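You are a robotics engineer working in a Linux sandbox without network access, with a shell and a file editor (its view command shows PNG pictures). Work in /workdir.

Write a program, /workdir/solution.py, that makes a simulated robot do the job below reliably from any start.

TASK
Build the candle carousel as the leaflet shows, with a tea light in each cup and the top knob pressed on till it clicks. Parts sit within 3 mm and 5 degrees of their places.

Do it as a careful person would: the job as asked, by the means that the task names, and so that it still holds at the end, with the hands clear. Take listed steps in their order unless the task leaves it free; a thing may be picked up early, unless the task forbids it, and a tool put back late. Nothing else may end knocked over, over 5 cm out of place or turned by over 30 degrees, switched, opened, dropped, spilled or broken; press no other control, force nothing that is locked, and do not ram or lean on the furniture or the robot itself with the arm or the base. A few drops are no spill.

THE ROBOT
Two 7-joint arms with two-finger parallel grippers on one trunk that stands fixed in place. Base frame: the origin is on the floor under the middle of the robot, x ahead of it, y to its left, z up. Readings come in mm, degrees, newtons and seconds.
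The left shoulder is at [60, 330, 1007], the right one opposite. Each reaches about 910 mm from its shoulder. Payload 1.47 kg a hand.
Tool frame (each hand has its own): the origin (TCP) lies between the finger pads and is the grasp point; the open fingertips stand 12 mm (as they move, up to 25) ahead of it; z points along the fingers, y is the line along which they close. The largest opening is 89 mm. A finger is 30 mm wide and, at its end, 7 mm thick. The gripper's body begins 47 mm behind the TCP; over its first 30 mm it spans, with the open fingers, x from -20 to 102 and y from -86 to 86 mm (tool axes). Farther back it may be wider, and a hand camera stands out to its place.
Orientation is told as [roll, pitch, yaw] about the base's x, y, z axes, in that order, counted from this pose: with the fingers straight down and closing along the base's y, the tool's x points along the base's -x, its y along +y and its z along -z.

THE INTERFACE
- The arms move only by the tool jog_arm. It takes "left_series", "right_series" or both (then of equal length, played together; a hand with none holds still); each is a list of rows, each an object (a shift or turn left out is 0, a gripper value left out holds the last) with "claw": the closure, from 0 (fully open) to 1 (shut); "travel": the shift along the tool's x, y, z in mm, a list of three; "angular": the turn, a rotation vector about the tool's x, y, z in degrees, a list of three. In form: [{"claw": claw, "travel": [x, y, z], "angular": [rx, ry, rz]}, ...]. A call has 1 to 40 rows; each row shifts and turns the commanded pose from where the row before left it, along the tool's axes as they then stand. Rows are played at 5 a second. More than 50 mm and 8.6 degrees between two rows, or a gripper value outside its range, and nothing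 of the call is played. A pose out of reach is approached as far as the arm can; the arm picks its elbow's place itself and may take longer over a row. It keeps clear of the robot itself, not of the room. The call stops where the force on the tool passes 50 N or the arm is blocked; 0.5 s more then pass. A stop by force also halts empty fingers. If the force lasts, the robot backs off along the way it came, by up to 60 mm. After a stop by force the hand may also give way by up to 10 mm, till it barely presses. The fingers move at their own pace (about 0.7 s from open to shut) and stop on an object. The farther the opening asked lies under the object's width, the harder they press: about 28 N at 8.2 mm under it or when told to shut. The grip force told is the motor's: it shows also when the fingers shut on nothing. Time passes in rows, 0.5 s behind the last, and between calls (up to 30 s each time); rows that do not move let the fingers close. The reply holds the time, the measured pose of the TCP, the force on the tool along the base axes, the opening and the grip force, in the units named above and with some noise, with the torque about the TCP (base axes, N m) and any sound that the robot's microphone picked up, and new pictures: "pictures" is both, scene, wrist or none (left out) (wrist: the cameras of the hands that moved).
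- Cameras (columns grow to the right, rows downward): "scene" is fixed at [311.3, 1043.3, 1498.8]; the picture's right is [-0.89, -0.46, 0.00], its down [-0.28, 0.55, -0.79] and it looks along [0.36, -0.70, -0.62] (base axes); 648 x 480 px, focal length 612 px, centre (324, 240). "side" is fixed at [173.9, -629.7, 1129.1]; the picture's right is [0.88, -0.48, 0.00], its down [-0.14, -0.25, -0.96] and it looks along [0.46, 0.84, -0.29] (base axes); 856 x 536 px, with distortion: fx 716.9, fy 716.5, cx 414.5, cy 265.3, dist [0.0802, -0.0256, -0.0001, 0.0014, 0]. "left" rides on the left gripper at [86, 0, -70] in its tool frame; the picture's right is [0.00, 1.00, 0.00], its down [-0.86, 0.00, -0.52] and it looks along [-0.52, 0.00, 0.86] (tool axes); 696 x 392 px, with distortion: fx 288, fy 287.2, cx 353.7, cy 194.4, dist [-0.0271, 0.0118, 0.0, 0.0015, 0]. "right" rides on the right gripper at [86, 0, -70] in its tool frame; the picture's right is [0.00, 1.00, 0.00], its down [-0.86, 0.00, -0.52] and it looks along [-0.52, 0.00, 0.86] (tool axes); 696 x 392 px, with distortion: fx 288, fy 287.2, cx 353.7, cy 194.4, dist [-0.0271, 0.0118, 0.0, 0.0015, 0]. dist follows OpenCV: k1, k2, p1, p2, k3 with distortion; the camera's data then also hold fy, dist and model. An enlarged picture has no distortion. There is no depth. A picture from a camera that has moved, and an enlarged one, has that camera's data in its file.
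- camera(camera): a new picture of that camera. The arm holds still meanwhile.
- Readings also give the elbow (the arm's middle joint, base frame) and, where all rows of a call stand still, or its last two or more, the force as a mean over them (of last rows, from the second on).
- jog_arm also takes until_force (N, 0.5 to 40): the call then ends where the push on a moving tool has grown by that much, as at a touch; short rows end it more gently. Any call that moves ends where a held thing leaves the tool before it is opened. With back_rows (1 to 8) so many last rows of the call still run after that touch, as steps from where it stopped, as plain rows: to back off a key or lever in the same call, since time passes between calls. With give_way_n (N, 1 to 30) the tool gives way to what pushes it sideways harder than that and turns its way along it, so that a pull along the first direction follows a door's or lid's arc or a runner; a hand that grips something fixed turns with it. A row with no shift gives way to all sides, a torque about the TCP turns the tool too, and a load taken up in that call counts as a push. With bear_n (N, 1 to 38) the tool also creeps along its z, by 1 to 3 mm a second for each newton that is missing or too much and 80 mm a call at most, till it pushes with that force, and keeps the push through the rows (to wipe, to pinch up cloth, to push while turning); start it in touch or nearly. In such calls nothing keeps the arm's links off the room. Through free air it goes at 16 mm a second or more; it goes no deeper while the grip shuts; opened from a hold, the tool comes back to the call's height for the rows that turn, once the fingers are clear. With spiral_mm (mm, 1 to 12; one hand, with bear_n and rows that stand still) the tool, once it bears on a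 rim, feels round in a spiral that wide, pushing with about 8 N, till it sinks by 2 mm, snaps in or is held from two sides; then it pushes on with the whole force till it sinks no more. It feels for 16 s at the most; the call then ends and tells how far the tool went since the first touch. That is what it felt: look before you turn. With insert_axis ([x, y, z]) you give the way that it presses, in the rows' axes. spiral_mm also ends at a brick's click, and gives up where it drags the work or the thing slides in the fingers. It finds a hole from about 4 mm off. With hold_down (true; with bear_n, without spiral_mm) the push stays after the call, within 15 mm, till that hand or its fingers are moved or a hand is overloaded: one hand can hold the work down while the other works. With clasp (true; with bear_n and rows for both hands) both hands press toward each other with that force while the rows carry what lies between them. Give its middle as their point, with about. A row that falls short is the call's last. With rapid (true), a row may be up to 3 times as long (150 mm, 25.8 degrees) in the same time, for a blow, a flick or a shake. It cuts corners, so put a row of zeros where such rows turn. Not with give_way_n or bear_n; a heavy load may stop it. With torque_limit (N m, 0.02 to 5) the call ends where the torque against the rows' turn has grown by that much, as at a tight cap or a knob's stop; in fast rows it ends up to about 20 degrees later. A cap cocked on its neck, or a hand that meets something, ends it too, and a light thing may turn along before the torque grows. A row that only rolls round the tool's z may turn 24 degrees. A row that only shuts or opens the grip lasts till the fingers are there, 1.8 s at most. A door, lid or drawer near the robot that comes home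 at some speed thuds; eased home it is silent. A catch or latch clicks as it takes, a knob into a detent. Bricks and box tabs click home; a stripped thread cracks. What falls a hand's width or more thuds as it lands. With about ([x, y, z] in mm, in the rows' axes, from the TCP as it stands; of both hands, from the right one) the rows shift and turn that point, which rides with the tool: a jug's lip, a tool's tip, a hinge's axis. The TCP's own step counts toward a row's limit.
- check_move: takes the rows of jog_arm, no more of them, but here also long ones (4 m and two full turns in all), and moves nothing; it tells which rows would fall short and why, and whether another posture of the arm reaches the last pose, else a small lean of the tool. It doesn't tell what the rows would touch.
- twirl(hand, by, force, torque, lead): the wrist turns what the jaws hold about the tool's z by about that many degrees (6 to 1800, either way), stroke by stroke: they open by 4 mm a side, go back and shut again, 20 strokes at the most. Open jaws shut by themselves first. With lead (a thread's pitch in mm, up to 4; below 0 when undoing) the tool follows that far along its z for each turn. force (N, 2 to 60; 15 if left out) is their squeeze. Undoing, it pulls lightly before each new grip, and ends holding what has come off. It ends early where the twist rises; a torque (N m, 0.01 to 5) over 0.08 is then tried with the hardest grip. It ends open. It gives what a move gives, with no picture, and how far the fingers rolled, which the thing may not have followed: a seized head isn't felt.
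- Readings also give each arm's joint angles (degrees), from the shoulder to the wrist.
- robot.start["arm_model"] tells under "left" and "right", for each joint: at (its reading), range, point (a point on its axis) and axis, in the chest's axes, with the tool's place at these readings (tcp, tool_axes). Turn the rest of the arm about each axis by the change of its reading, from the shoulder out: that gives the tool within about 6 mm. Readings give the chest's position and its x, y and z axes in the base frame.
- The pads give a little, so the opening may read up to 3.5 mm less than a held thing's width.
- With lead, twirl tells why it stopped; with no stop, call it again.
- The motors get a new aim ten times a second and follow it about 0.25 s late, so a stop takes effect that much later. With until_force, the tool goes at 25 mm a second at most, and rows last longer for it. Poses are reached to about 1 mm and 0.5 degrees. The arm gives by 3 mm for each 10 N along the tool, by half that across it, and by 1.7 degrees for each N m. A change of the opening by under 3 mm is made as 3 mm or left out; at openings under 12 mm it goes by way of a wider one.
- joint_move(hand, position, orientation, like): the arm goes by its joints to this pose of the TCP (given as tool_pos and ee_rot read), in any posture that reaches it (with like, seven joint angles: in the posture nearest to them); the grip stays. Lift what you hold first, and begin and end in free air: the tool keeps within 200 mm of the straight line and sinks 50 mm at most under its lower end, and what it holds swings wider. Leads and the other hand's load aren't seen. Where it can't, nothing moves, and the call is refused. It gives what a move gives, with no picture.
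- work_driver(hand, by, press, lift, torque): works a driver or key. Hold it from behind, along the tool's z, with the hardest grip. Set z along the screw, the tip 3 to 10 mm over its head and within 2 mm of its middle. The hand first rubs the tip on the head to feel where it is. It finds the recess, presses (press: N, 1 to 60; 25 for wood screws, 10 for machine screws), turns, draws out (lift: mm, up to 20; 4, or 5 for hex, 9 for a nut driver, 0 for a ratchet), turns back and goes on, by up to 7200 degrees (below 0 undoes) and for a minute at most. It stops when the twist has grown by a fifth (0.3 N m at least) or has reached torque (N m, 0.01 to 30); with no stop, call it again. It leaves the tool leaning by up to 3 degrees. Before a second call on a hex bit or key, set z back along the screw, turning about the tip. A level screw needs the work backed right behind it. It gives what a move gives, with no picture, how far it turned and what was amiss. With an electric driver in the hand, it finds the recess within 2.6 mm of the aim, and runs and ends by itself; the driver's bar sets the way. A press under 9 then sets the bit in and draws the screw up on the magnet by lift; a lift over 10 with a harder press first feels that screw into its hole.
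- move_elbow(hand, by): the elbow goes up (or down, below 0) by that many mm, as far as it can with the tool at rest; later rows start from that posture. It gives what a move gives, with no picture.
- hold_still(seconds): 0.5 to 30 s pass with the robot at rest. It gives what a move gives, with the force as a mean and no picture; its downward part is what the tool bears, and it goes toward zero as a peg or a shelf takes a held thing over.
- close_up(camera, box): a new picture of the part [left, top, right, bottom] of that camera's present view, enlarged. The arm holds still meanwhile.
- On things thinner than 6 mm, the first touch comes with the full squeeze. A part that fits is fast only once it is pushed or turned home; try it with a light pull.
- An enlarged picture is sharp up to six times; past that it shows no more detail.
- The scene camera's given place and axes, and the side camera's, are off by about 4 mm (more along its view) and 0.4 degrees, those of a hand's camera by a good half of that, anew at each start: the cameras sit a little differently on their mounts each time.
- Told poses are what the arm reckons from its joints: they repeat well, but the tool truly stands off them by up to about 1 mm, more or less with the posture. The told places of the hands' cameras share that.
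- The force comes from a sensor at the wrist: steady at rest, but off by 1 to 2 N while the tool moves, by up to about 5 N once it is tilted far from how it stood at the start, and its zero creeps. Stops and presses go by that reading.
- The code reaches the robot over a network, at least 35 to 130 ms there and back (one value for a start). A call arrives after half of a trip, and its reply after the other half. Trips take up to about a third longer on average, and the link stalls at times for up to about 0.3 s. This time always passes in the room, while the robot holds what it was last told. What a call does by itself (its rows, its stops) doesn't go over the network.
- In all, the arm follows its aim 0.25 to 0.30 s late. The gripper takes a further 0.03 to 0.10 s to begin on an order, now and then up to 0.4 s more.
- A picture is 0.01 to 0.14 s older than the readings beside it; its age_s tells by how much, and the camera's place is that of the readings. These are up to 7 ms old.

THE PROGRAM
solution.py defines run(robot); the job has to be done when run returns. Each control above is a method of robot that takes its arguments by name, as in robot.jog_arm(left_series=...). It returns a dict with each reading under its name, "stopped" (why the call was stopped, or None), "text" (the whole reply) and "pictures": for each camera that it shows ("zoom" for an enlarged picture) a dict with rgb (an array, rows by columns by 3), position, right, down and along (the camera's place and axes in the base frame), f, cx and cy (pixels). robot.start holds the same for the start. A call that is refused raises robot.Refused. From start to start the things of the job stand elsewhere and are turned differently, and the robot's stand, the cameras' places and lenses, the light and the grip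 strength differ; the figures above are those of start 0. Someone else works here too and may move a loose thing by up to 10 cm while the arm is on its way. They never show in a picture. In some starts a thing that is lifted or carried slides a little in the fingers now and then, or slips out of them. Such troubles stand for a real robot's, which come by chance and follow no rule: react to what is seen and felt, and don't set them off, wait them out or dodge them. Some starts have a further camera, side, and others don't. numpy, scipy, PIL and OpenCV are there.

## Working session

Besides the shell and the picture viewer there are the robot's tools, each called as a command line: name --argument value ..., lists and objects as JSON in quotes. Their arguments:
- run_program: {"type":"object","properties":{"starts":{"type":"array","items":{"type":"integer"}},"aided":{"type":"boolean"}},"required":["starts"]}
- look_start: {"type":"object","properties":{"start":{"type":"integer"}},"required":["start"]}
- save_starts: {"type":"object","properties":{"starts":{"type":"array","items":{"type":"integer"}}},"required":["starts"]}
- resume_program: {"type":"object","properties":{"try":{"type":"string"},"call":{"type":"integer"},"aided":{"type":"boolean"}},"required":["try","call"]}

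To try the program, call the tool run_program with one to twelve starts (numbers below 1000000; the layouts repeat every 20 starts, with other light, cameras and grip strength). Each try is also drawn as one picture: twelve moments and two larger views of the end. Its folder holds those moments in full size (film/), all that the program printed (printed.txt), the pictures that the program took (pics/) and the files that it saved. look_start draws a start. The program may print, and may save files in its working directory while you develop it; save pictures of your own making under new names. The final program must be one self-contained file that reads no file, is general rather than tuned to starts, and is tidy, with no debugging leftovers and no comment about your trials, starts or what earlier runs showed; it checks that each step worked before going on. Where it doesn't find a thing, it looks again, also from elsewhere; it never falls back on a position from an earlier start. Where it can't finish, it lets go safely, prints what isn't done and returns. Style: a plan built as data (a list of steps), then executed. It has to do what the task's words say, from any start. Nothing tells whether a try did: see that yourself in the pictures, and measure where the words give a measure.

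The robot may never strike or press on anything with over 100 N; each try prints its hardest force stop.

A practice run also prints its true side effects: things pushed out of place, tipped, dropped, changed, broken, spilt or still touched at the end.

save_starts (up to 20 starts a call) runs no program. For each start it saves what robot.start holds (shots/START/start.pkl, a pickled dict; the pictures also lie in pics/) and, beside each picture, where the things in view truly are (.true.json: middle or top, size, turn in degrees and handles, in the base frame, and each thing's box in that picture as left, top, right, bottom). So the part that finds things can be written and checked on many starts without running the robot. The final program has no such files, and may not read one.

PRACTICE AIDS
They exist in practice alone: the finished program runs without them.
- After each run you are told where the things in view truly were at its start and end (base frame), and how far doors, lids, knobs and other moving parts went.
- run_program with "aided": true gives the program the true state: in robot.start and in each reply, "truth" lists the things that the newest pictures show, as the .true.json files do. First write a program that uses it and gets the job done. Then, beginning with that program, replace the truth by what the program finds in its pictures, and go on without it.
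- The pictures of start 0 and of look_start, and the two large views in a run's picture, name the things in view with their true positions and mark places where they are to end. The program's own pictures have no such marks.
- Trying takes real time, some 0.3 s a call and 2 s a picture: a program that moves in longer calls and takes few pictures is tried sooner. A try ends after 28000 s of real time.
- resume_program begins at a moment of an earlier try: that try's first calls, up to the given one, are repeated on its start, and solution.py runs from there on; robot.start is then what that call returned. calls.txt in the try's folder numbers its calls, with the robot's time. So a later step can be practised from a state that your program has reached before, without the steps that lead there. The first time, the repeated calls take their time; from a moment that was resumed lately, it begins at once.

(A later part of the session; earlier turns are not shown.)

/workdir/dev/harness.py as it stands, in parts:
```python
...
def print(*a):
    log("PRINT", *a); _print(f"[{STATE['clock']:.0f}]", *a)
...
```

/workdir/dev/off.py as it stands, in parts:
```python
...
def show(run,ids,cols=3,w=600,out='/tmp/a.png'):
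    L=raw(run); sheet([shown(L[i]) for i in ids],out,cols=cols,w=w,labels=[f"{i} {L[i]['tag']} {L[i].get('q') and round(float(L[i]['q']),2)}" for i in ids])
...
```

run_program --starts '[34,27,37,38,39,40,41,42,43,44,45,46]'

```text
start 34: the program ran to its end; ended at 897 s after 607 calls; force stops 0; side effects: none; picture: runs/019_start34/film.png
truly, at the start (base frame, mm): carousel post middle [795.0, 95.0, 823.0], turned -90.0 degrees; wooden tree middle [795.0, 17.0, 760.0], turned -90.0 degrees; wooden tree middle [795.0, -47.0, 760.0], turned -90.0 degrees; candle cup middle [705.0, 100.0, 732.0], turned -90.0 degrees; tea light middle [615.0, 100.0, 734.0], turned -90.0 degrees; candle cup middle [705.0, 25.0, 732.0], turned -90.0 degrees; tea light middle [615.0, 25.0, 734.0], turned -90.0 degrees; candle cup middle [705.0, -50.0, 732.0], turned -90.0 degrees; tea light middle [615.0, -50.0, 734.0], turned -90.0 degrees; candle cup middle [705.0, -125.0, 732.0], turned -90.0 degrees; tea light middle [615.0, -125.0, 734.0], turned -90.0 degrees; fan hub middle [695.0, 605.0, 745.0], turned -90.0 degrees; fan blade middle [618.0, 395.0, 742.0], turned 0.0 degrees; fan blade middle [618.0, 463.0, 742.0], turned 0.0 degrees; fan blade middle [618.0, 531.0, 742.0], turned 0.0 degrees; fan blade middle [748.0, 395.0, 742.0], turned 0.0 degrees
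truly, at the end (base frame, mm): carousel post middle [725.0, 250.0, 827.0], turned -83.0 degrees; wooden tree middle [726.0, 176.0, 766.0], turned -52.0 degrees; wooden tree middle [725.0, 324.0, 766.0], turned -91.0 degrees; candle cup middle [771.0, 205.0, 745.0], turned 1.0 degrees; tea light middle [772.0, 205.0, 748.0], turned 2.0 degrees; candle cup middle [771.0, 295.0, 745.0], turned -124.0 degrees; tea light middle [772.0, 295.0, 748.0], turned -50.0 degrees; candle cup middle [681.0, 205.0, 745.0], turned -59.0 degrees; tea light middle [682.0, 205.0, 748.0], turned -48.0 degrees; candle cup middle [681.0, 295.0, 745.0], turned -38.0 degrees; tea light middle [681.0, 295.0, 748.0], turned -59.0 degrees; fan hub middle [726.0, 250.0, 906.0], turned 152.0 degrees; fan blade middle [665.0, 283.0, 915.0], turned 152.0 degrees; fan blade middle [667.0, 214.0, 915.0], turned -148.0 degrees; fan blade middle [723.0, 319.0, 915.0], turned 92.0 degrees; fan blade middle [786.0, 218.0, 915.0], turned -28.0 degrees
[178] fit cup 1: the cup is no longer where it was
[897] The carousel is built, and its knob has clicked.

start 27: the program ran to its end; ended at 757 s after 540 calls; force stops 0; side effects: none; picture: runs/019_start27/film.png
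truly, at the start (base frame, mm): carousel post middle [795.0, 95.0, 823.0], turned -90.0 degrees; wooden tree middle [795.0, 17.0, 760.0], turned -90.0 degrees; wooden tree middle [795.0, -47.0, 760.0], turned -90.0 degrees; candle cup middle [705.0, 100.0, 732.0], turned -90.0 degrees; tea light middle [615.0, 100.0, 734.0], turned -90.0 degrees; candle cup middle [705.0, 25.0, 732.0], turned -90.0 degrees; tea light middle [615.0, 25.0, 734.0], turned -90.0 degrees; candle cup middle [705.0, -50.0, 732.0], turned -90.0 degrees; tea light middle [615.0, -50.0, 734.0], turned -90.0 degrees; candle cup middle [705.0, -125.0, 732.0], turned -90.0 degrees; tea light middle [615.0, -125.0, 734.0], turned -90.0 degrees; fan hub middle [695.0, 605.0, 745.0], turned -90.0 degrees; fan blade middle [618.0, 395.0, 742.0], turned 0.0 degrees; fan blade middle [618.0, 463.0, 742.0], turned 0.0 degrees; fan blade middle [618.0, 531.0, 742.0], turned 0.0 degrees; fan blade middle [748.0, 395.0, 742.0], turned 0.0 degrees
truly, at the end (base frame, mm): carousel post middle [725.0, 250.0, 827.0], turned -88.0 degrees; wooden tree middle [725.0, 176.0, 766.0], turned -52.0 degrees; wooden tree middle [727.0, 324.0, 766.0], turned -96.0 degrees; candle cup middle [771.0, 205.0, 745.0], turned 30.0 degrees; tea light middle [771.0, 205.0, 748.0], turned 3.0 degrees; candle cup middle [772.0, 294.0, 745.0], turned -56.0 degrees; tea light middle [616.0, 24.0, 734.0], turned -87.0 degrees; candle cup middle [681.0, 206.0, 745.0], turned -63.0 degrees; tea light middle [773.0, 294.0, 748.0], turned -143.0 degrees; candle cup middle [682.0, 295.0, 745.0], turned -38.0 degrees; tea light middle [681.0, 205.0, 748.0], turned -39.0 degrees; fan hub middle [695.0, 605.0, 745.0], turned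 -90.0 degrees; fan blade middle [619.0, 395.0, 742.0], turned 0.0 degrees; fan blade middle [619.0, 463.0, 742.0], turned 0.0 degrees; fan blade middle [619.0, 531.0, 742.0], turned 0.0 degrees; fan blade middle [749.0, 395.0, 742.0], turned 0.0 degrees
[399] fit tea light 2: stopped in row 3 (left hand): the held thing left the tool; the commanded pose is now the measured one
[443] fit tea light 2: the tea light is not between the fingers
[579] fit tea light 4: the tea light is no longer where it was
[615] fit tea light 4: the tea light is no longer where it was
[649] fit tea light 4: the tea light is no longer where it was
[684] fit tea light 4: the tea light is no longer where it was
[719] fit tea light 4: the tea light is no longer where it was
[750] fit tea light 4: the tea light is no longer where it was
[750] Not done: fit tea light 4, fit hub 1, fit blade 1, fit blade 2, fit blade 3, fit blade 4, fit blade 5, fit blade 6, fit knob 1, press knob 1, inspect, withdraw

start 37: the program ran to its end; ended at 927 s after 643 calls; force stops 0; side effects: none; picture: runs/019_start37/film.png
truly, at the start (base frame, mm): carousel post middle [795.0, 95.0, 823.0], turned -90.0 degrees; wooden tree middle [795.0, 17.0, 760.0], turned -90.0 degrees; wooden tree middle [795.0, -47.0, 760.0], turned -90.0 degrees; candle cup middle [705.0, 100.0, 732.0], turned -90.0 degrees; tea light middle [615.0, 100.0, 734.0], turned -90.0 degrees; candle cup middle [705.0, 25.0, 732.0], turned -90.0 degrees; tea light middle [615.0, 25.0, 734.0], turned -90.0 degrees; candle cup middle [705.0, -50.0, 732.0], turned -90.0 degrees; tea light middle [615.0, -50.0, 734.0], turned -90.0 degrees; candle cup middle [705.0, -125.0, 732.0], turned -90.0 degrees; tea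 light middle [615.0, -125.0, 734.0], turned -90.0 degrees; fan hub middle [695.0, 605.0, 745.0], turned -90.0 degrees; fan blade middle [618.0, 395.0, 742.0], turned 0.0 degrees; fan blade middle [618.0, 463.0, 742.0], turned 0.0 degrees; fan blade middle [618.0, 531.0, 742.0], turned 0.0 degrees; fan blade middle [748.0, 395.0, 742.0], turned 0.0 degrees
truly, at the end (base frame, mm): carousel post middle [725.0, 249.0, 827.0], turned -77.0 degrees; wooden tree middle [725.0, 175.0, 766.0], turned -52.0 degrees; wooden tree middle [725.0, 323.0, 766.0], turned -95.0 degrees; candle cup middle [771.0, 205.0, 745.0], turned 31.0 degrees; tea light middle [771.0, 205.0, 748.0], turned -1.0 degrees; candle cup middle [770.0, 294.0, 745.0], turned -175.0 degrees; tea light middle [771.0, 294.0, 748.0], turned -50.0 degrees; candle cup middle [680.0, 204.0, 745.0], turned -63.0 degrees; tea light middle [681.0, 204.0, 748.0], turned -43.0 degrees; candle cup middle [680.0, 294.0, 745.0], turned -38.0 degrees; tea light middle [681.0, 294.0, 748.0], turned -56.0 degrees; fan hub middle [725.0, 249.0, 906.0], turned -148.0 degrees; fan blade middle [665.0, 282.0, 915.0], turned 152.0 degrees; fan blade middle [667.0, 213.0, 915.0], turned -148.0 degrees; fan blade middle [723.0, 318.0, 915.0], turned 92.0 degrees; fan blade middle [786.0, 217.0, 915.0], turned -28.0 degrees
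[71] fit post 1: the post is not between the fingers
[266] fit cup 2: the cup is not between the fingers
[927] The carousel is built, and its knob has clicked.

start 38: the program ran to its end; ended at 1092 s after 763 calls; force stops 0; side effects: none; picture: runs/019_start38/film.png
truly, at the start (base frame, mm): carousel post middle [795.0, 95.0, 823.0], turned -90.0 degrees; wooden tree middle [795.0, 17.0, 760.0], turned -90.0 degrees; wooden tree middle [795.0, -47.0, 760.0], turned -90.0 degrees; candle cup middle [705.0, 100.0, 732.0], turned -90.0 degrees; tea light middle [615.0, 100.0, 734.0], turned -90.0 degrees; candle cup middle [705.0, 25.0, 732.0], turned -90.0 degrees; tea light middle [615.0, 25.0, 734.0], turned -90.0 degrees; candle cup middle [705.0, -50.0, 732.0], turned -90.0 degrees; tea light middle [615.0, -50.0, 734.0], turned -90.0 degrees; candle cup middle [705.0, -125.0, 732.0], turned -90.0 degrees; tea light middle [615.0, -125.0, 734.0], turned -90.0 degrees; fan hub middle [695.0, 605.0, 745.0], turned -90.0 degrees; fan blade middle [618.0, 395.0, 742.0], turned 0.0 degrees; fan blade middle [618.0, 463.0, 742.0], turned 0.0 degrees; fan blade middle [618.0, 531.0, 742.0], turned 0.0 degrees; fan blade middle [748.0, 395.0, 742.0], turned 0.0 degrees
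truly, at the end (base frame, mm): carousel post middle [725.0, 250.0, 827.0], turned -87.0 degrees; wooden tree middle [725.0, 176.0, 766.0], turned -52.0 degrees; wooden tree middle [725.0, 324.0, 766.0], turned -89.0 degrees; candle cup middle [681.0, 295.0, 745.0], turned -75.0 degrees; tea light middle [772.0, 206.0, 748.0], turned 3.0 degrees; candle cup middle [771.0, 205.0, 745.0], turned 29.0 degrees; tea light middle [771.0, 295.0, 748.0], turned -50.0 degrees; candle cup middle [771.0, 295.0, 745.0], turned -139.0 degrees; tea light middle [681.0, 205.0, 748.0], turned -47.0 degrees; candle cup middle [681.0, 205.0, 745.0], turned -69.0 degrees; tea light middle [681.0, 295.0, 748.0], turned -65.0 degrees; fan hub middle [725.0, 250.0, 906.0], turned 154.0 degrees; fan blade middle [664.0, 280.0, 915.0], turned 154.0 degrees; fan blade middle [669.0, 211.0, 915.0], turned -146.0 degrees; fan blade middle [721.0, 318.0, 915.0], turned 94.0 degrees; fan blade middle [787.0, 220.0, 915.0], turned -26.0 degrees
[174] fit cup 1: the cup is no longer where it was
[320] fit cup 3: the base is not seen
[427] fit cup 4: the base is not seen
[502] fit cup 4: the base is not seen
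[1092] The carousel is built, and its knob has clicked.

start 39: the program ran to its end; ended at 900 s after 621 calls; force stops 0; side effects: none; picture: runs/019_start39/film.png
truly, at the start (base frame, mm): carousel post middle [795.0, 95.0, 823.0], turned -90.0 degrees; wooden tree middle [795.0, 17.0, 760.0], turned -90.0 degrees; wooden tree middle [795.0, -47.0, 760.0], turned -90.0 degrees; candle cup middle [705.0, 100.0, 732.0], turned -90.0 degrees; tea light middle [615.0, 100.0, 734.0], turned -90.0 degrees; candle cup middle [705.0, 25.0, 732.0], turned -90.0 degrees; tea light middle [615.0, 25.0, 734.0], turned -90.0 degrees; candle cup middle [705.0, -50.0, 732.0], turned -90.0 degrees; tea light middle [615.0, -50.0, 734.0], turned -90.0 degrees; candle cup middle [705.0, -125.0, 732.0], turned -90.0 degrees; tea light middle [615.0, -125.0, 734.0], turned -90.0 degrees; fan hub middle [695.0, 605.0, 745.0], turned -90.0 degrees; fan blade middle [618.0, 395.0, 742.0], turned 0.0 degrees; fan blade middle [618.0, 463.0, 742.0], turned 0.0 degrees; fan blade middle [618.0, 531.0, 742.0], turned 0.0 degrees; fan blade middle [748.0, 395.0, 742.0], turned 0.0 degrees
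truly, at the end (base frame, mm): carousel post middle [726.0, 250.0, 827.0], turned -74.0 degrees; wooden tree middle [726.0, 176.0, 766.0], turned -56.0 degrees; wooden tree middle [726.0, 324.0, 766.0], turned -95.0 degrees; candle cup middle [771.0, 205.0, 745.0], turned 31.0 degrees; tea light middle [771.0, 205.0, 748.0], turned 2.0 degrees; candle cup middle [771.0, 295.0, 745.0], turned -99.0 degrees; tea light middle [771.0, 295.0, 748.0], turned -58.0 degrees; candle cup middle [681.0, 205.0, 745.0], turned -63.0 degrees; tea light middle [681.0, 205.0, 748.0], turned -43.0 degrees; candle cup middle [681.0, 295.0, 745.0], turned -38.0 degrees; tea light middle [681.0, 295.0, 748.0], turned -55.0 degrees; fan hub middle [725.0, 250.0, 906.0], turned -149.0 degrees; fan blade middle [666.0, 283.0, 915.0], turned 151.0 degrees; fan blade middle [667.0, 215.0, 915.0], turned -149.0 degrees; fan blade middle [724.0, 319.0, 915.0], turned 91.0 degrees; fan blade middle [785.0, 217.0, 915.0], turned -29.0 degrees
[225] fit cup 2: the cup is not between the fingers
[900] The carousel is built, and its knob has clicked.

start 40: the program ran to its end; ended at 857 s after 580 calls; force stops 0; side effects: none; picture: runs/019_start40/film.png
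truly, at the start (base frame, mm): carousel post middle [795.0, 95.0, 823.0], turned -90.0 degrees; wooden tree middle [795.0, 17.0, 760.0], turned -90.0 degrees; wooden tree middle [795.0, -47.0, 760.0], turned -90.0 degrees; candle cup middle [705.0, 100.0, 732.0], turned -90.0 degrees; tea light middle [615.0, 100.0, 734.0], turned -90.0 degrees; candle cup middle [705.0, 25.0, 732.0], turned -90.0 degrees; tea light middle [615.0, 25.0, 734.0], turned -90.0 degrees; candle cup middle [705.0, -50.0, 732.0], turned -90.0 degrees; tea light middle [615.0, -50.0, 734.0], turned -90.0 degrees; candle cup middle [705.0, -125.0, 732.0], turned -90.0 degrees; tea light middle [615.0, -125.0, 734.0], turned -90.0 degrees; fan hub middle [695.0, 605.0, 745.0], turned -90.0 degrees; fan blade middle [618.0, 395.0, 742.0], turned 0.0 degrees; fan blade middle [618.0, 463.0, 742.0], turned 0.0 degrees; fan blade middle [618.0, 531.0, 742.0], turned 0.0 degrees; fan blade middle [748.0, 395.0, 742.0], turned 0.0 degrees
truly, at the end (base frame, mm): carousel post middle [726.0, 250.0, 827.0], turned -73.0 degrees; wooden tree middle [726.0, 176.0, 766.0], turned -56.0 degrees; wooden tree middle [726.0, 324.0, 766.0], turned -95.0 degrees; candle cup middle [771.0, 205.0, 745.0], turned 27.0 degrees; tea light middle [771.0, 205.0, 748.0], turned 3.0 degrees; candle cup middle [771.0, 295.0, 745.0], turned -56.0 degrees; tea light middle [772.0, 296.0, 748.0], turned -58.0 degrees; candle cup middle [681.0, 204.0, 745.0], turned -63.0 degrees; tea light middle [681.0, 205.0, 748.0], turned -39.0 degrees; candle cup middle [681.0, 295.0, 745.0], turned -40.0 degrees; tea light middle [682.0, 295.0, 748.0], turned -60.0 degrees; fan hub middle [726.0, 250.0, 906.0], turned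 -148.0 degrees; fan blade middle [666.0, 282.0, 915.0], turned 152.0 degrees; fan blade middle [668.0, 214.0, 915.0], turned -148.0 degrees; fan blade middle [724.0, 318.0, 915.0], turned 92.0 degrees; fan blade middle [786.0, 217.0, 915.0], turned -28.0 degrees
[857] The carousel is built, and its knob has clicked.

start 41: the program ran to its end; ended at 817 s after 572 calls; force stops 0; side effects: none; picture: runs/019_start41/film.png
truly, at the start (base frame, mm): carousel post middle [795.0, 95.0, 823.0], turned -90.0 degrees; wooden tree middle [795.0, 17.0, 760.0], turned -90.0 degrees; wooden tree middle [795.0, -47.0, 760.0], turned -90.0 degrees; candle cup middle [705.0, 100.0, 732.0], turned -90.0 degrees; tea light middle [615.0, 100.0, 734.0], turned -90.0 degrees; candle cup middle [705.0, 25.0, 732.0], turned -90.0 degrees; tea light middle [615.0, 25.0, 734.0], turned -90.0 degrees; candle cup middle [705.0, -50.0, 732.0], turned -90.0 degrees; tea light middle [615.0, -50.0, 734.0], turned -90.0 degrees; candle cup middle [705.0, -125.0, 732.0], turned -90.0 degrees; tea light middle [615.0, -125.0, 734.0], turned -90.0 degrees; fan hub middle [695.0, 605.0, 745.0], turned -90.0 degrees; fan blade middle [618.0, 395.0, 742.0], turned 0.0 degrees; fan blade middle [618.0, 463.0, 742.0], turned 0.0 degrees; fan blade middle [618.0, 531.0, 742.0], turned 0.0 degrees; fan blade middle [748.0, 395.0, 742.0], turned 0.0 degrees
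truly, at the end (base frame, mm): carousel post middle [724.0, 250.0, 827.0], turned -76.0 degrees; wooden tree middle [725.0, 176.0, 766.0], turned -52.0 degrees; wooden tree middle [725.0, 324.0, 766.0], turned -98.0 degrees; candle cup middle [770.0, 204.0, 745.0], turned 31.0 degrees; tea light middle [770.0, 203.0, 748.0], turned -154.0 degrees; candle cup middle [771.0, 295.0, 745.0], turned -128.0 degrees; tea light middle [771.0, 295.0, 748.0], turned -54.0 degrees; candle cup middle [680.0, 205.0, 745.0], turned -59.0 degrees; tea light middle [680.0, 205.0, 748.0], turned -47.0 degrees; candle cup middle [680.0, 295.0, 745.0], turned -38.0 degrees; tea light middle [680.0, 295.0, 748.0], turned -59.0 degrees; fan hub middle [724.0, 250.0, 906.0], turned 155.0 degrees; fan blade middle [662.0, 279.0, 915.0], turned 155.0 degrees; fan blade middle [668.0, 211.0, 915.0], turned -145.0 degrees; fan blade middle [718.0, 318.0, 915.0], turned 95.0 degrees; fan blade middle [786.0, 221.0, 915.0], turned -25.0 degrees
[817] The carousel is built, and its knob has clicked.

start 42: the program ran to its end; ended at 836 s after 576 calls; force stops 0; side effects: none; picture: runs/019_start42/film.png
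truly, at the start (base frame, mm): carousel post middle [795.0, 95.0, 823.0], turned -90.0 degrees; wooden tree middle [795.0, 17.0, 760.0], turned -90.0 degrees; wooden tree middle [795.0, -47.0, 760.0], turned -90.0 degrees; candle cup middle [705.0, 100.0, 732.0], turned -90.0 degrees; tea light middle [615.0, 100.0, 734.0], turned -90.0 degrees; candle cup middle [705.0, 25.0, 732.0], turned -90.0 degrees; tea light middle [615.0, 25.0, 734.0], turned -90.0 degrees; candle cup middle [705.0, -50.0, 732.0], turned -90.0 degrees; tea light middle [615.0, -50.0, 734.0], turned -90.0 degrees; candle cup middle [705.0, -125.0, 732.0], turned -90.0 degrees; tea light middle [615.0, -125.0, 734.0], turned -90.0 degrees; fan hub middle [695.0, 605.0, 745.0], turned -90.0 degrees; fan blade middle [618.0, 395.0, 742.0], turned 0.0 degrees; fan blade middle [618.0, 463.0, 742.0], turned 0.0 degrees; fan blade middle [618.0, 531.0, 742.0], turned 0.0 degrees; fan blade middle [748.0, 395.0, 742.0], turned 0.0 degrees
truly, at the end (base frame, mm): carousel post middle [725.0, 250.0, 827.0], turned -87.0 degrees; wooden tree middle [725.0, 176.0, 766.0], turned -52.0 degrees; wooden tree middle [726.0, 324.0, 766.0], turned -95.0 degrees; candle cup middle [771.0, 204.0, 745.0], turned 35.0 degrees; tea light middle [771.0, 205.0, 748.0], turned 2.0 degrees; candle cup middle [771.0, 295.0, 745.0], turned -56.0 degrees; tea light middle [771.0, 294.0, 748.0], turned -51.0 degrees; candle cup middle [681.0, 205.0, 745.0], turned -62.0 degrees; tea light middle [682.0, 205.0, 748.0], turned -43.0 degrees; candle cup middle [681.0, 295.0, 745.0], turned -39.0 degrees; tea light middle [682.0, 295.0, 748.0], turned -61.0 degrees; fan hub middle [725.0, 250.0, 906.0], turned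 -146.0 degrees; fan blade middle [664.0, 280.0, 915.0], turned 154.0 degrees; fan blade middle [668.0, 212.0, 915.0], turned -146.0 degrees; fan blade middle [721.0, 318.0, 915.0], turned 94.0 degrees; fan blade middle [787.0, 220.0, 915.0], turned -26.0 degrees
[836] The carousel is built, and its knob has clicked.

start 43: the program ran to its end; ended at 831 s after 579 calls; force stops 0; side effects: none; picture: runs/019_start43/film.png
truly, at the start (base frame, mm): carousel post middle [795.0, 95.0, 823.0], turned -90.0 degrees; wooden tree middle [795.0, 17.0, 760.0], turned -90.0 degrees; wooden tree middle [795.0, -47.0, 760.0], turned -90.0 degrees; candle cup middle [705.0, 100.0, 732.0], turned -90.0 degrees; tea light middle [615.0, 100.0, 734.0], turned -90.0 degrees; candle cup middle [705.0, 25.0, 732.0], turned -90.0 degrees; tea light middle [615.0, 25.0, 734.0], turned -90.0 degrees; candle cup middle [705.0, -50.0, 732.0], turned -90.0 degrees; tea light middle [615.0, -50.0, 734.0], turned -90.0 degrees; candle cup middle [705.0, -125.0, 732.0], turned -90.0 degrees; tea light middle [615.0, -125.0, 734.0], turned -90.0 degrees; fan hub middle [695.0, 605.0, 745.0], turned -90.0 degrees; fan blade middle [618.0, 395.0, 742.0], turned 0.0 degrees; fan blade middle [618.0, 463.0, 742.0], turned 0.0 degrees; fan blade middle [618.0, 531.0, 742.0], turned 0.0 degrees; fan blade middle [748.0, 395.0, 742.0], turned 0.0 degrees
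truly, at the end (base frame, mm): carousel post middle [725.0, 250.0, 827.0], turned -76.0 degrees; wooden tree middle [725.0, 176.0, 766.0], turned -56.0 degrees; wooden tree middle [726.0, 324.0, 766.0], turned -88.0 degrees; candle cup middle [771.0, 205.0, 745.0], turned 32.0 degrees; tea light middle [771.0, 205.0, 748.0], turned 3.0 degrees; candle cup middle [771.0, 295.0, 745.0], turned -56.0 degrees; tea light middle [772.0, 295.0, 748.0], turned -51.0 degrees; candle cup middle [681.0, 205.0, 745.0], turned -62.0 degrees; tea light middle [681.0, 205.0, 748.0], turned -47.0 degrees; candle cup middle [681.0, 296.0, 745.0], turned -38.0 degrees; tea light middle [681.0, 295.0, 748.0], turned -58.0 degrees; fan hub middle [725.0, 250.0, 906.0], turned -148.0 degrees; fan blade middle [665.0, 282.0, 915.0], turned 152.0 degrees; fan blade middle [667.0, 214.0, 915.0], turned -148.0 degrees; fan blade middle [723.0, 319.0, 915.0], turned 92.0 degrees; fan blade middle [786.0, 218.0, 915.0], turned -28.0 degrees
[831] The carousel is built, and its knob has clicked.

start 44: the program ran to its end; ended at 861 s after 586 calls; force stops 0; side effects: none; picture: runs/019_start44/film.png
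truly, at the start (base frame, mm): carousel post middle [795.0, 95.0, 823.0], turned -90.0 degrees; wooden tree middle [795.0, 17.0, 760.0], turned -90.0 degrees; wooden tree middle [795.0, -47.0, 760.0], turned -90.0 degrees; candle cup middle [705.0, 100.0, 732.0], turned -90.0 degrees; tea light middle [615.0, 100.0, 734.0], turned -90.0 degrees; candle cup middle [705.0, 25.0, 732.0], turned -90.0 degrees; tea light middle [615.0, 25.0, 734.0], turned -90.0 degrees; candle cup middle [705.0, -50.0, 732.0], turned -90.0 degrees; tea light middle [615.0, -50.0, 734.0], turned -90.0 degrees; candle cup middle [705.0, -125.0, 732.0], turned -90.0 degrees; tea light middle [615.0, -125.0, 734.0], turned -90.0 degrees; fan hub middle [695.0, 605.0, 745.0], turned -90.0 degrees; fan blade middle [618.0, 395.0, 742.0], turned 0.0 degrees; fan blade middle [618.0, 463.0, 742.0], turned 0.0 degrees; fan blade middle [618.0, 531.0, 742.0], turned 0.0 degrees; fan blade middle [748.0, 395.0, 742.0], turned 0.0 degrees
truly, at the end (base frame, mm): carousel post middle [726.0, 250.0, 827.0], turned -74.0 degrees; wooden tree middle [725.0, 175.0, 766.0], turned -52.0 degrees; wooden tree middle [726.0, 323.0, 766.0], turned -92.0 degrees; candle cup middle [771.0, 205.0, 745.0], turned 31.0 degrees; tea light middle [771.0, 205.0, 748.0], turned 2.0 degrees; candle cup middle [772.0, 294.0, 745.0], turned -51.0 degrees; tea light middle [772.0, 294.0, 748.0], turned -58.0 degrees; candle cup middle [681.0, 204.0, 745.0], turned -62.0 degrees; tea light middle [681.0, 204.0, 748.0], turned -43.0 degrees; candle cup middle [681.0, 295.0, 745.0], turned -38.0 degrees; tea light middle [682.0, 295.0, 748.0], turned -59.0 degrees; fan hub middle [726.0, 249.0, 906.0], turned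 -145.0 degrees; fan blade middle [664.0, 279.0, 915.0], turned 155.0 degrees; fan blade middle [669.0, 211.0, 915.0], turned -145.0 degrees; fan blade middle [720.0, 318.0, 915.0], turned 95.0 degrees; fan blade middle [788.0, 220.0, 915.0], turned -25.0 degrees
[860] The carousel is built, and its knob has clicked.

start 45: the program ran to its end; ended at 866 s after 575 calls; force stops 0; side effects: none; picture: runs/019_start45/film.png
truly, at the start (base frame, mm): carousel post middle [795.0, 95.0, 823.0], turned -90.0 degrees; wooden tree middle [795.0, 17.0, 760.0], turned -90.0 degrees; wooden tree middle [795.0, -47.0, 760.0], turned -90.0 degrees; candle cup middle [705.0, 100.0, 732.0], turned -90.0 degrees; tea light middle [615.0, 100.0, 734.0], turned -90.0 degrees; candle cup middle [705.0, 25.0, 732.0], turned -90.0 degrees; tea light middle [615.0, 25.0, 734.0], turned -90.0 degrees; candle cup middle [705.0, -50.0, 732.0], turned -90.0 degrees; tea light middle [615.0, -50.0, 734.0], turned -90.0 degrees; candle cup middle [705.0, -125.0, 732.0], turned -90.0 degrees; tea light middle [615.0, -125.0, 734.0], turned -90.0 degrees; fan hub middle [695.0, 605.0, 745.0], turned -90.0 degrees; fan blade middle [618.0, 395.0, 742.0], turned 0.0 degrees; fan blade middle [618.0, 463.0, 742.0], turned 0.0 degrees; fan blade middle [618.0, 531.0, 742.0], turned 0.0 degrees; fan blade middle [748.0, 395.0, 742.0], turned 0.0 degrees
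truly, at the end (base frame, mm): carousel post middle [725.0, 249.0, 827.0], turned -74.0 degrees; wooden tree middle [725.0, 175.0, 766.0], turned -52.0 degrees; wooden tree middle [725.0, 323.0, 766.0], turned -94.0 degrees; candle cup middle [771.0, 205.0, 745.0], turned 31.0 degrees; tea light middle [771.0, 205.0, 748.0], turned 3.0 degrees; candle cup middle [771.0, 294.0, 745.0], turned -56.0 degrees; tea light middle [771.0, 295.0, 748.0], turned -57.0 degrees; candle cup middle [681.0, 204.0, 745.0], turned -62.0 degrees; tea light middle [681.0, 204.0, 748.0], turned -40.0 degrees; candle cup middle [681.0, 294.0, 745.0], turned -38.0 degrees; tea light middle [681.0, 294.0, 748.0], turned -56.0 degrees; fan hub middle [725.0, 249.0, 906.0], turned 152.0 degrees; fan blade middle [665.0, 281.0, 915.0], turned 152.0 degrees; fan blade middle [667.0, 213.0, 915.0], turned -148.0 degrees; fan blade middle [723.0, 317.0, 915.0], turned 92.0 degrees; fan blade middle [786.0, 217.0, 915.0], turned -28.0 degrees
[866] The carousel is built, and its knob has clicked.

start 46: the program ran to its end; ended at 822 s after 577 calls; force stops 0; side effects: none; picture: runs/019_start46/film.png
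truly, at the start (base frame, mm): carousel post middle [795.0, 95.0, 823.0], turned -90.0 degrees; wooden tree middle [795.0, 17.0, 760.0], turned -90.0 degrees; wooden tree middle [795.0, -47.0, 760.0], turned -90.0 degrees; candle cup middle [705.0, 100.0, 732.0], turned -90.0 degrees; tea light middle [615.0, 100.0, 734.0], turned -90.0 degrees; candle cup middle [705.0, 25.0, 732.0], turned -90.0 degrees; tea light middle [615.0, 25.0, 734.0], turned -90.0 degrees; candle cup middle [705.0, -50.0, 732.0], turned -90.0 degrees; tea light middle [615.0, -50.0, 734.0], turned -90.0 degrees; candle cup middle [705.0, -125.0, 732.0], turned -90.0 degrees; tea light middle [615.0, -125.0, 734.0], turned -90.0 degrees; fan hub middle [695.0, 605.0, 745.0], turned -90.0 degrees; fan blade middle [618.0, 395.0, 742.0], turned 0.0 degrees; fan blade middle [618.0, 463.0, 742.0], turned 0.0 degrees; fan blade middle [618.0, 531.0, 742.0], turned 0.0 degrees; fan blade middle [748.0, 395.0, 742.0], turned 0.0 degrees
truly, at the end (base frame, mm): carousel post middle [725.0, 250.0, 827.0], turned -74.0 degrees; wooden tree middle [725.0, 176.0, 766.0], turned -56.0 degrees; wooden tree middle [725.0, 324.0, 766.0], turned -96.0 degrees; candle cup middle [771.0, 204.0, 745.0], turned 31.0 degrees; tea light middle [771.0, 204.0, 748.0], turned 3.0 degrees; candle cup middle [771.0, 295.0, 745.0], turned -55.0 degrees; tea light middle [772.0, 295.0, 748.0], turned -50.0 degrees; candle cup middle [680.0, 204.0, 745.0], turned -63.0 degrees; tea light middle [681.0, 204.0, 748.0], turned -39.0 degrees; candle cup middle [681.0, 295.0, 745.0], turned -39.0 degrees; tea light middle [681.0, 295.0, 748.0], turned -65.0 degrees; fan hub middle [725.0, 249.0, 906.0], turned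 -147.0 degrees; fan blade middle [664.0, 280.0, 915.0], turned 153.0 degrees; fan blade middle [668.0, 212.0, 915.0], turned -147.0 degrees; fan blade middle [721.0, 318.0, 915.0], turned 93.0 degrees; fan blade middle [786.0, 219.0, 915.0], turned -27.0 degrees
[822] The carousel is built, and its knob has clicked.
```

```bash
cd /workdir/runs; grep -n "tea light\|PRINT\|STOPPED" 019_start27/out.txt | sed -n '/STOPPED/,$p' | grep -v "check tea light.*seat-off" | cut -c1-150 | head -44
```

```text
156:[ 398.9 #264]       STOPPED stopped in row 3 (left hand): the held thing left the tool; the commanded pose is now the measured one
157:[ 398.9 #264] PRINT fit tea light 2: stopped in row 3 (left hand): the held thing left the tool; the commanded pose is now the measured one
167:[ 404.6 #277]     see#93 check tea light q=0.62 at [614.4 -50.3 727.1] lean 0.5 d [ 0.2  0.3 -0.1 -0.2  0.  -0. ]
168:[ 404.6 #278]     see#94 check tea light q=0.62 at [ 614.5 -125.3  727.1] lean 0.4 d [ 0.3  0.3 -0.2 -0.1  0.  -0. ]
178:[ 404.6 #288]     see#104 search tea light q=0.56 at [767.5 294.5 746.4] lean 0.2 d [ 1.6 -0.9  1.8 -0.  -0.2 -0. ]
179:[ 404.6 #288] PICK tea light [767.5 294.5 746.4] (8,)
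181:[ 431.4 #293]     see#105 pick tea light q=0.63 at [771.8 291.1 743.7] lean 0.1 d [ 3.9  3.8 -2.7 -0.1 -0.1 -0. ]
183:[ 435.1 #297]     see#106 pick tea light q=0.62 at [771.9 291.1 743.6] lean 0.1 d [ 0.   0.1 -0.2 -0.   0.  -0. ]
185:[ 439.0 #301]     see#107 pick tea light q=0.64 at [771.7 292.  740.8] lean 0.3 d [-0.9 -0.1 -2.8 -0.1 -0.2 -0. ]
186:[ 443.2 #304] PRINT fit tea light 2: the tea light is not between the fingers
196:[ 451.8 #318]     see#117 check tea light q=0.63 at [614.  -50.9 727.2] lean 0.6 d [-0.5 -0.6  0.1 -0.1  0.   0. ]
197:[ 451.8 #319]     see#118 check tea light q=0.63 at [ 613.8 -126.1  727.3] lean 0.5 d [-0.6 -0.7  0.2 -0.1 -0.   0. ]
199:[ 451.8 #321]     see#120 check tea light q=0.56 at [763.3 293.1 739.9] lean 0.4 d [-8.4  1.  -0.9 -0.1  0.1 -0. ]
208:[ 451.8 #329] PICK tea light [614.  -50.9 727.2] (4,)
210:[ 475.4 #333]     see#129 pick tea light q=0.71 at [614.8 -50.1 727.1] lean 0.5 d [ 0.2  1.2 -0.2  0.1  0.2 -0. ]
212:[ 479.4 #337]     see#130 pick tea light q=0.7 at [615.2 -50.1 727.2] lean 0.5 d [ 0.3  0.2  0.2 -0.  -0.1  0. ]
214:[ 485.5 #342]     see#131 pick tea light held q=0.62 at [614.5 -49.5 771.8] lean 0.3 d [-0.5  0.  -0.7  0.4 -0.1  0. ]
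216:[ 498.7 #346]     see#132 approach tea light held q=0.65 at [770.6 305.7 776.1] lean 1.1 d [-0.2  0.  -0.2  0.   1.1 -0. ]
218:[ 498.7 #347]   INSERT tea light [772.2 293.7 776.2 -87.    4.7  -0.1] pad 10.0
220:[ 504.1 #350]   INSERTED tea light
222:[ 507.6 #355]     see#135 place tea light q=0.85 at [772.9 293.9 741.8] lean 0.3 d [ 1.1  0.8  0.6  0.1  0.3 -0. ] seat-off [ 0.8 -1.1  0.6] lean 
223:[ 507.6 #355] PICK tea light [ 613.8 -126.1  727.3] (0,)
225:[ 529.5 #360]     see#136 pick tea light q=0.72 at [ 615.  -125.   727.4] lean 0.4 d [ 0.2  1.5  0.1  0.   0.2 -0. ]
227:[ 533.4 #364]     see#137 pick tea light q=0.69 at [ 615.1 -125.2  727.3] lean 0.4 d [ 0.2 -0.1 -0.  -0.  -0.1  0. ]
229:[ 539.5 #369]     see#138 pick tea light held q=0.64 at [ 615.  -124.8  771.7] lean 0.7 d [-0.6  0.1 -0.7  1.1 -0.   0. ]
231:[ 546.5 #373]     see#139 approach tea light held q=0.69 at [666.9 202.4 776.4] lean 1.1 d [-0.3 -0.  -0.2 -0.8  1.   0. ]
233:[ 546.5 #374]   INSERT tea light [680.9 205.3 775.5  12.4   1.    0. ] pad 10.2
235:[ 553.5 #377]   INSERTED tea light
237:[ 557.0 #382]     see#142 place tea light q=0.86 at [681.3 205.2 742.5] lean 0.2 d [ 0.1 -0.5  0.8 -0.1  0.1  0. ] seat-off [ 0.2 -0.5  0.8] lean 
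238:[ 557.0 #382] PICK tea light [763.3 293.1 739.9] (0,)
240:[ 579.3 #388]     see#143 pick tea light q=None at [763.3 293.1 739.9] lean 0.4 d [0. 0. 0. 0. 0. 0.]
241:[ 579.3 #388] PRINT fit tea light 4: the tea light is no longer where it was
254:[ 587.6 #405]     see#156 check tea light q=None at [763.3 293.1 739.9] lean 0.4 d [0. 0. 0. 0. 0. 0.]
263:[ 587.6 #413] PICK tea light [763.3 293.1 739.9] (0,)
265:[ 615.3 #418]     see#165 pick tea light q=None at [763.3 293.1 739.9] lean 0.4 d [0. 0. 0. 0. 0. 0.]
266:[ 615.3 #418] PRINT fit tea light 4: the tea light is no longer where it was
279:[ 623.0 #435]     see#178 check tea light q=None at [763.3 293.1 739.9] lean 0.4 d [0. 0. 0. 0. 0. 0.]
288:[ 623.0 #443] PICK tea light [763.3 293.1 739.9] (0,)
290:[ 649.1 #448]     see#187 pick tea light q=None at [763.3 293.1 739.9] lean 0.4 d [0. 0. 0. 0. 0. 0.]
291:[ 649.1 #448] PRINT fit tea light 4: the tea light is no longer where it was
304:[ 657.2 #465]     see#200 check tea light q=None at [763.3 293.1 739.9] lean 0.4 d [0. 0. 0. 0. 0. 0.]
313:[ 657.2 #473] PICK tea light [763.3 293.1 739.9] (0,)
315:[ 684.4 #478]     see#209 pick tea light q=None at [763.3 293.1 739.9] lean 0.4 d [0. 0. 0. 0. 0. 0.]
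316:[ 684.4 #478] PRINT fit tea light 4: the tea light is no longer where it was
```

```bash
cd /workdir/runs; for s in 37 39; do grep -h -B5 "PRINT fit" 019_start$s/out.txt | cut -c1-150; done; grep -h -B4 "base is not seen" 019_start38/out.txt | cut -c1-150; head -1 -q 019*/out.txt
```

```text
[  18.8 #34]     route to [786.4  96.5 960.6 -17.8  26.    0. ] [14.] 0.1s
[  58.5 #38]     see#25 pick post q=0.6 at [794.7  94.6 740.5] lean 0.2 d [-1.1  0.7  1.  -0.1 -0.1  0. ]
[  64.1 #40]     lower 8 N met False z 872.4 gap 0.8 side [-0.4  0.4] F [-0.2 -0.3 -0.2] w 42.9
[  65.2 #42]     see#26 pick post q=0.63 at [794.8  94.8 740.5] lean 0.2 d [-0.   0.2 -0.   0.   0.  -0. ]
[  66.9 #43]     grip 6.0 -> 20.8 F 27.1
[  71.2 #45] PRINT fit post 1: the post is not between the fingers
--
[ 242.2 #174] PICK cup [705.4  24.3 726.6] (0,)
[ 242.2 #174]     route to [705.4  24.3 801.7 -25.3   0.    0. ] [10.6 14. ] 1.6s
[ 258.5 #179]     see#76 pick cup q=0.64 at [704.8  25.  726. ] lean 0.2 d [-0.8  0.4 -0.6  0.   0.1 -0. ]
[ 261.8 #181]     lower 8 N met False z 756.4 gap 0.3 side [-0.5 -0.1] F [ 0.   0.  -0.7] w 60.0
[ 262.9 #183]     see#77 pick cup q=0.02 at [704.8  25.  726. ] lean 0.2 d [0. 0. 0. 0. 0. 0.]
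[ 266.4 #185] PRINT fit cup 2: the cup is not between the fingers
[ 202.8 #140] PICK cup [706.1  24.8 726.6] (0,)
[ 202.8 #140]     route to [706.1  24.8 801.7 -25.3   0.    0. ] [11.4 14. ] 1.2s
[ 217.5 #145]     see#54 pick cup q=0.66 at [705.3  24.9 726. ] lean 0.1 d [-0.8 -0.2 -0.7 -0.  -0.1  0. ]
[ 220.7 #147]     lower 8 N met False z 755.9 gap -0.1 side [-0.8  0. ] F [ 0.2  0.  -0.6] w 60.0
[ 221.7 #149]     see#55 pick cup q=0.01 at [705.3  24.9 726. ] lean 0.1 d [0. 0. 0. 0. 0. 0.]
[ 225.1 #151] PRINT fit cup 2: the cup is not between the fingers
[ 313.6 #212]     see#85 pick cup held q=0.57 at [734.4  92.9 771.4] lean 0.7 d [-0.4  0.  -0.5 -0.   0.4 -0. ]
[ 313.6 #212]     route to [680.5 204.1 793.9  12.3   0.5  -0.1] [14.   9.9] 0.5s
[ 320.1 #216]     see#86 approach cup held q=0.57 at [680.  203.3 763.6] lean 0.4 d [ 0.  -0.   0.1 -0.1  0.  -0. ]
[ 320.1 #217]     see#87 place base q=None at [725.5 249.1 744. ] lean 0.4 d [0. 0. 0. 0. 0. 0.]
[ 320.1 #217] PRINT fit cup 3: the base is not seen
--
[ 415.1 #291]     see#119 pick cup held q=0.57 at [734.9  92.9 770.9] lean 0.7 d [-0.4 -0.  -0.5  0.   0.5 -0. ]
[ 415.1 #291]     route to [680.2 294.4 794.8 -11.4   0.8   0.1] [14.  14.  10.6] 4.3s
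[ 426.9 #296]     see#120 approach cup held q=0.57 at [679.8 294.5 764.5] lean 0.3 d [ 0.  -0.  -0.  -0.  -0.1 -0. ]
[ 426.9 #297]     see#121 place base q=None at [725.3 249.5 744.2] lean 0.1 d [0. 0. 0. 0. 0. 0.]
[ 426.9 #297] PRINT fit cup 4: the base is not seen
--
[ 490.2 #344]     see#146 pick cup held q=0.6 at [735.7  91.4 771. ] lean 0.7 d [-0.6 -0.  -0.4 -0.2  0.5  0. ]
[ 490.2 #344]     route to [680.8 294.3 795.4  -3.5   4.6   0. ] [12.4 10. ] 4.4s
[ 502.1 #348]     see#147 approach cup held q=0.58 at [678.4 293.8 765.2] lean 0.1 d [-0.1 -0.  -0.1 -0.1 -0.  -0. ]
[ 502.1 #349]     see#148 place base q=None at [724.8 249.7 744.4] lean 0.2 d [0. 0. 0. 0. 0. 0.]
[ 502.1 #349] PRINT fit cup 4: the base is not seen
[   6.4 #3]     route to [ 599.9  280.  1007.     0.    31.     0. ] [14.] 0.0s
[   6.5 #3]     route to [ 599.9  279.8 1006.9    0.    31.     0. ] [14.] 0.0s
[   6.7 #3]     route to [ 599.8  280.  1006.9    0.    31.     0. ] [14.] 0.0s
[   6.5 #3]     route to [ 600.1  280.  1006.9    0.    31.     0. ] [14.] 0.0s
[   7.0 #3]     route to [ 600.   279.8 1007.     0.    31.     0. ] [14.] 0.0s
[   6.3 #3]     route to [ 600.1  280.  1007.     0.    31.     0. ] [14.] 0.0s
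[   7.6 #3]     route to [ 600.1  280.  1007.     0.    31.     0. ] [14.] 0.0s
[   7.1 #3]     route to [ 599.9  280.  1007.     0.    31.     0. ] [14.] 0.0s
[   7.9 #3]     route to [ 599.7  280.  1007.     0.    31.     0. ] [14.] 0.0s
[   7.3 #3]     route to [ 599.9  280.1 1007.1    0.    31.     0. ] [14.] 0.0s
[   6.8 #3]     route to [ 600.2  280.  1006.9    0.    31.     0. ] [14.] 0.0s
[   7.4 #3]     route to [ 599.9  280.  1006.9    0.    31.     0. ] [14.] 0.0s
```

```bash
cd /workdir/dev; sed -n 150,157p ../runs/019_start27/out.txt | cut -c1-150; python -c "
from off import *
L=raw('019_start27'); w=[i for i,e in enumerate(L) if e['tag']==('whole',)]; print(w)
show('019_start27',[w[1],104,105,107],cols=2,w=800)
"
```

```text
[ 376.0 #252] PICK tea light [614.3  24.9 727.6] (0,)
[ 376.0 #252]     route to [614.3  24.9 806.2 -28.8   0.    0. ] [ 6.5 14. ] 0.3s
[ 390.2 #257]     see#82 pick tea light q=0.72 at [615.1  25.  727.3] lean 0.2 d [ 0.7  0.5 -0.4  0.1  0.2 -0. ]
[ 393.1 #259]     lower 8 N met False z 760.9 gap 0.1 side [ 0.3 -0.1] F [0.3 0.  0.2] w 54.7
[ 394.2 #261]     see#83 pick tea light q=0.69 at [614.9  24.8 727.4] lean 0.3 d [-0.1 -0.3  0.1  0.   0.2 -0. ]
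[ 395.9 #262]     grip 28.6 -> 37.2 F 23.2
[ 398.9 #264]       STOPPED stopped in row 3 (left hand): the held thing left the tool; the commanded pose is now the measured one
[ 398.9 #264] PRINT fit tea light 2: stopped in row 3 (left hand): the held thing left the tool; the commanded pose is now the measured one
[1, 84, 108, 144, 166, 188, 210, 232]
```

View /tmp/a.png

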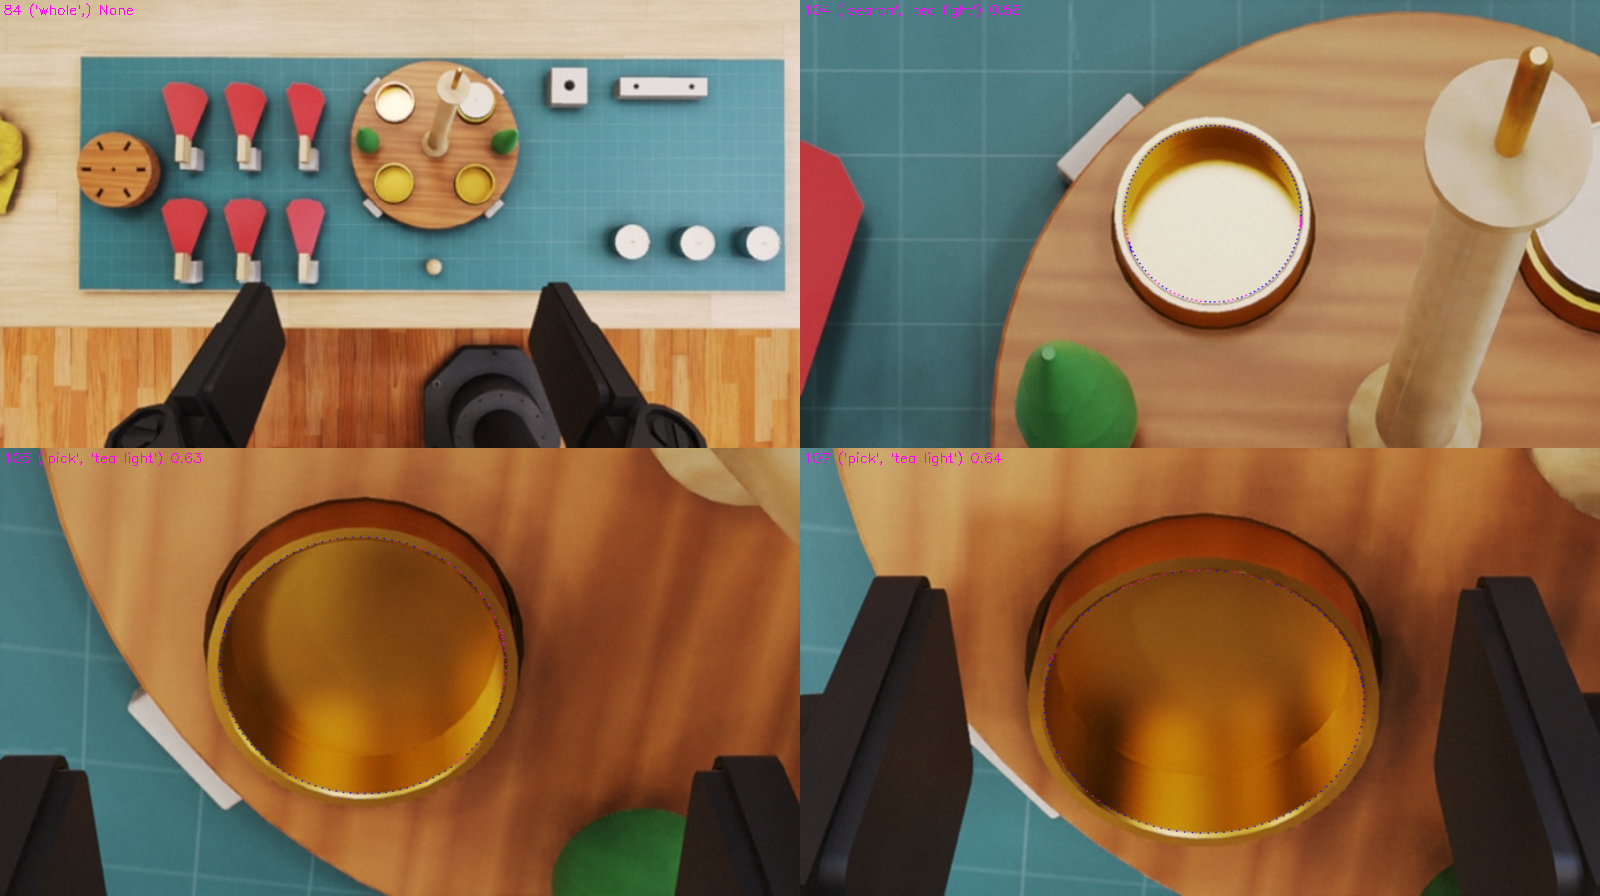

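```bash
cd /workdir/runs; grep -h "grip 6.0" 01[89]*/out.txt | awk '{printf "%s/%s ", $(NF-2), $NF}'; echo; grep -A4 "see#.*pick post q" 019_start37/out.txt | tail -8 | cut -c1-140; for s in 37 39 40; do sed -n 42,45p 019_start$s/calls.txt | tr '\n' ';'; echo; done; grep -h "grip " 01[89]*/out.txt | awk '{k=$(NF-4); v=$(NF-2); if(!(k in mn)||v<mn[k])mn[k]=v; if(v>mx[k])mx[k]=v; n[k]++} END{for(k in n)print k,n[k],mn[k],mx[k]}'
```

```text
14.8/21.3 14.8/23.0 14.8/19.3 14.7/19.7 15.4/22.0 15.2/20.3 14.8/17.8 14.9/22.8 14.8/21.3 14.8/21.0 14.9/23.1 14.7/20.3 14.8/19.8 14.8/21.4 20.8/27.1 14.7/20.9 14.8/22.4 15.2/23.5 15.1/22.0 14.8/17.1 14.8/19.6 15.1/17.5 15.2/20.2 15.2/22.2 15.2/22.6 
--
[  94.7 #73]     see#48 pick post q=0.63 at [794.4  94.5 740.7] lean 0.2 d [-0.8 -0.2  0.5 -0.  -0.1  0. ]
[ 100.2 #75]     lower 8 N met False z 871.8 gap 0.0 side [-0.3  0.3] F [ 0.  -0.6 -0.4] w 43.2
[ 101.3 #77]     see#49 pick post q=0.61 at [794.5  94.8 740.8] lean 0.2 d [ 0.   0.3  0.2 -0.   0.  -0. ]
[ 103.1 #78]     grip 6.0 -> 14.7 F 20.9
[ 107.1 #82]     see#50 pick post held q=0.61 at [794.9  94.8 785.5] lean 0.8 d [-0.  -0.1  0.2  0.2  0.8 -0. ]
[ 107.1 #82]     route to [711.6 251.2 897.   -7.   30.7   0.1] [10.] 0.1s
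[ 111.5 #85]     see#51 approach post held q=0.65 at [724.2 249.5 765.8] lean 0.0 d [-0.1 -0.   0.1 -0.   0.1  0. ]
42 65.3 s close_up;43 66.9 s jog_arm;44 68.1 s jog_arm;45 71.2 s jog_arm;
42 65.5 s hold_still;43 65.6 s close_up;44 67.4 s jog_arm;45 69.0 s jog_arm;
42 64.3 s close_up;43 66.1 s jog_arm;44 67.8 s jog_arm;45 69.1 s jog_arm;
72.0 20 80.6 80.9
6.0 25 14.7 20.8
-1.0 120 7.9 8.1
28.6 85 36.6 37.8
17.0 48 25.5 26.1
8.0 20 16.6 16.9
33.5 91 41.4 42.9
```

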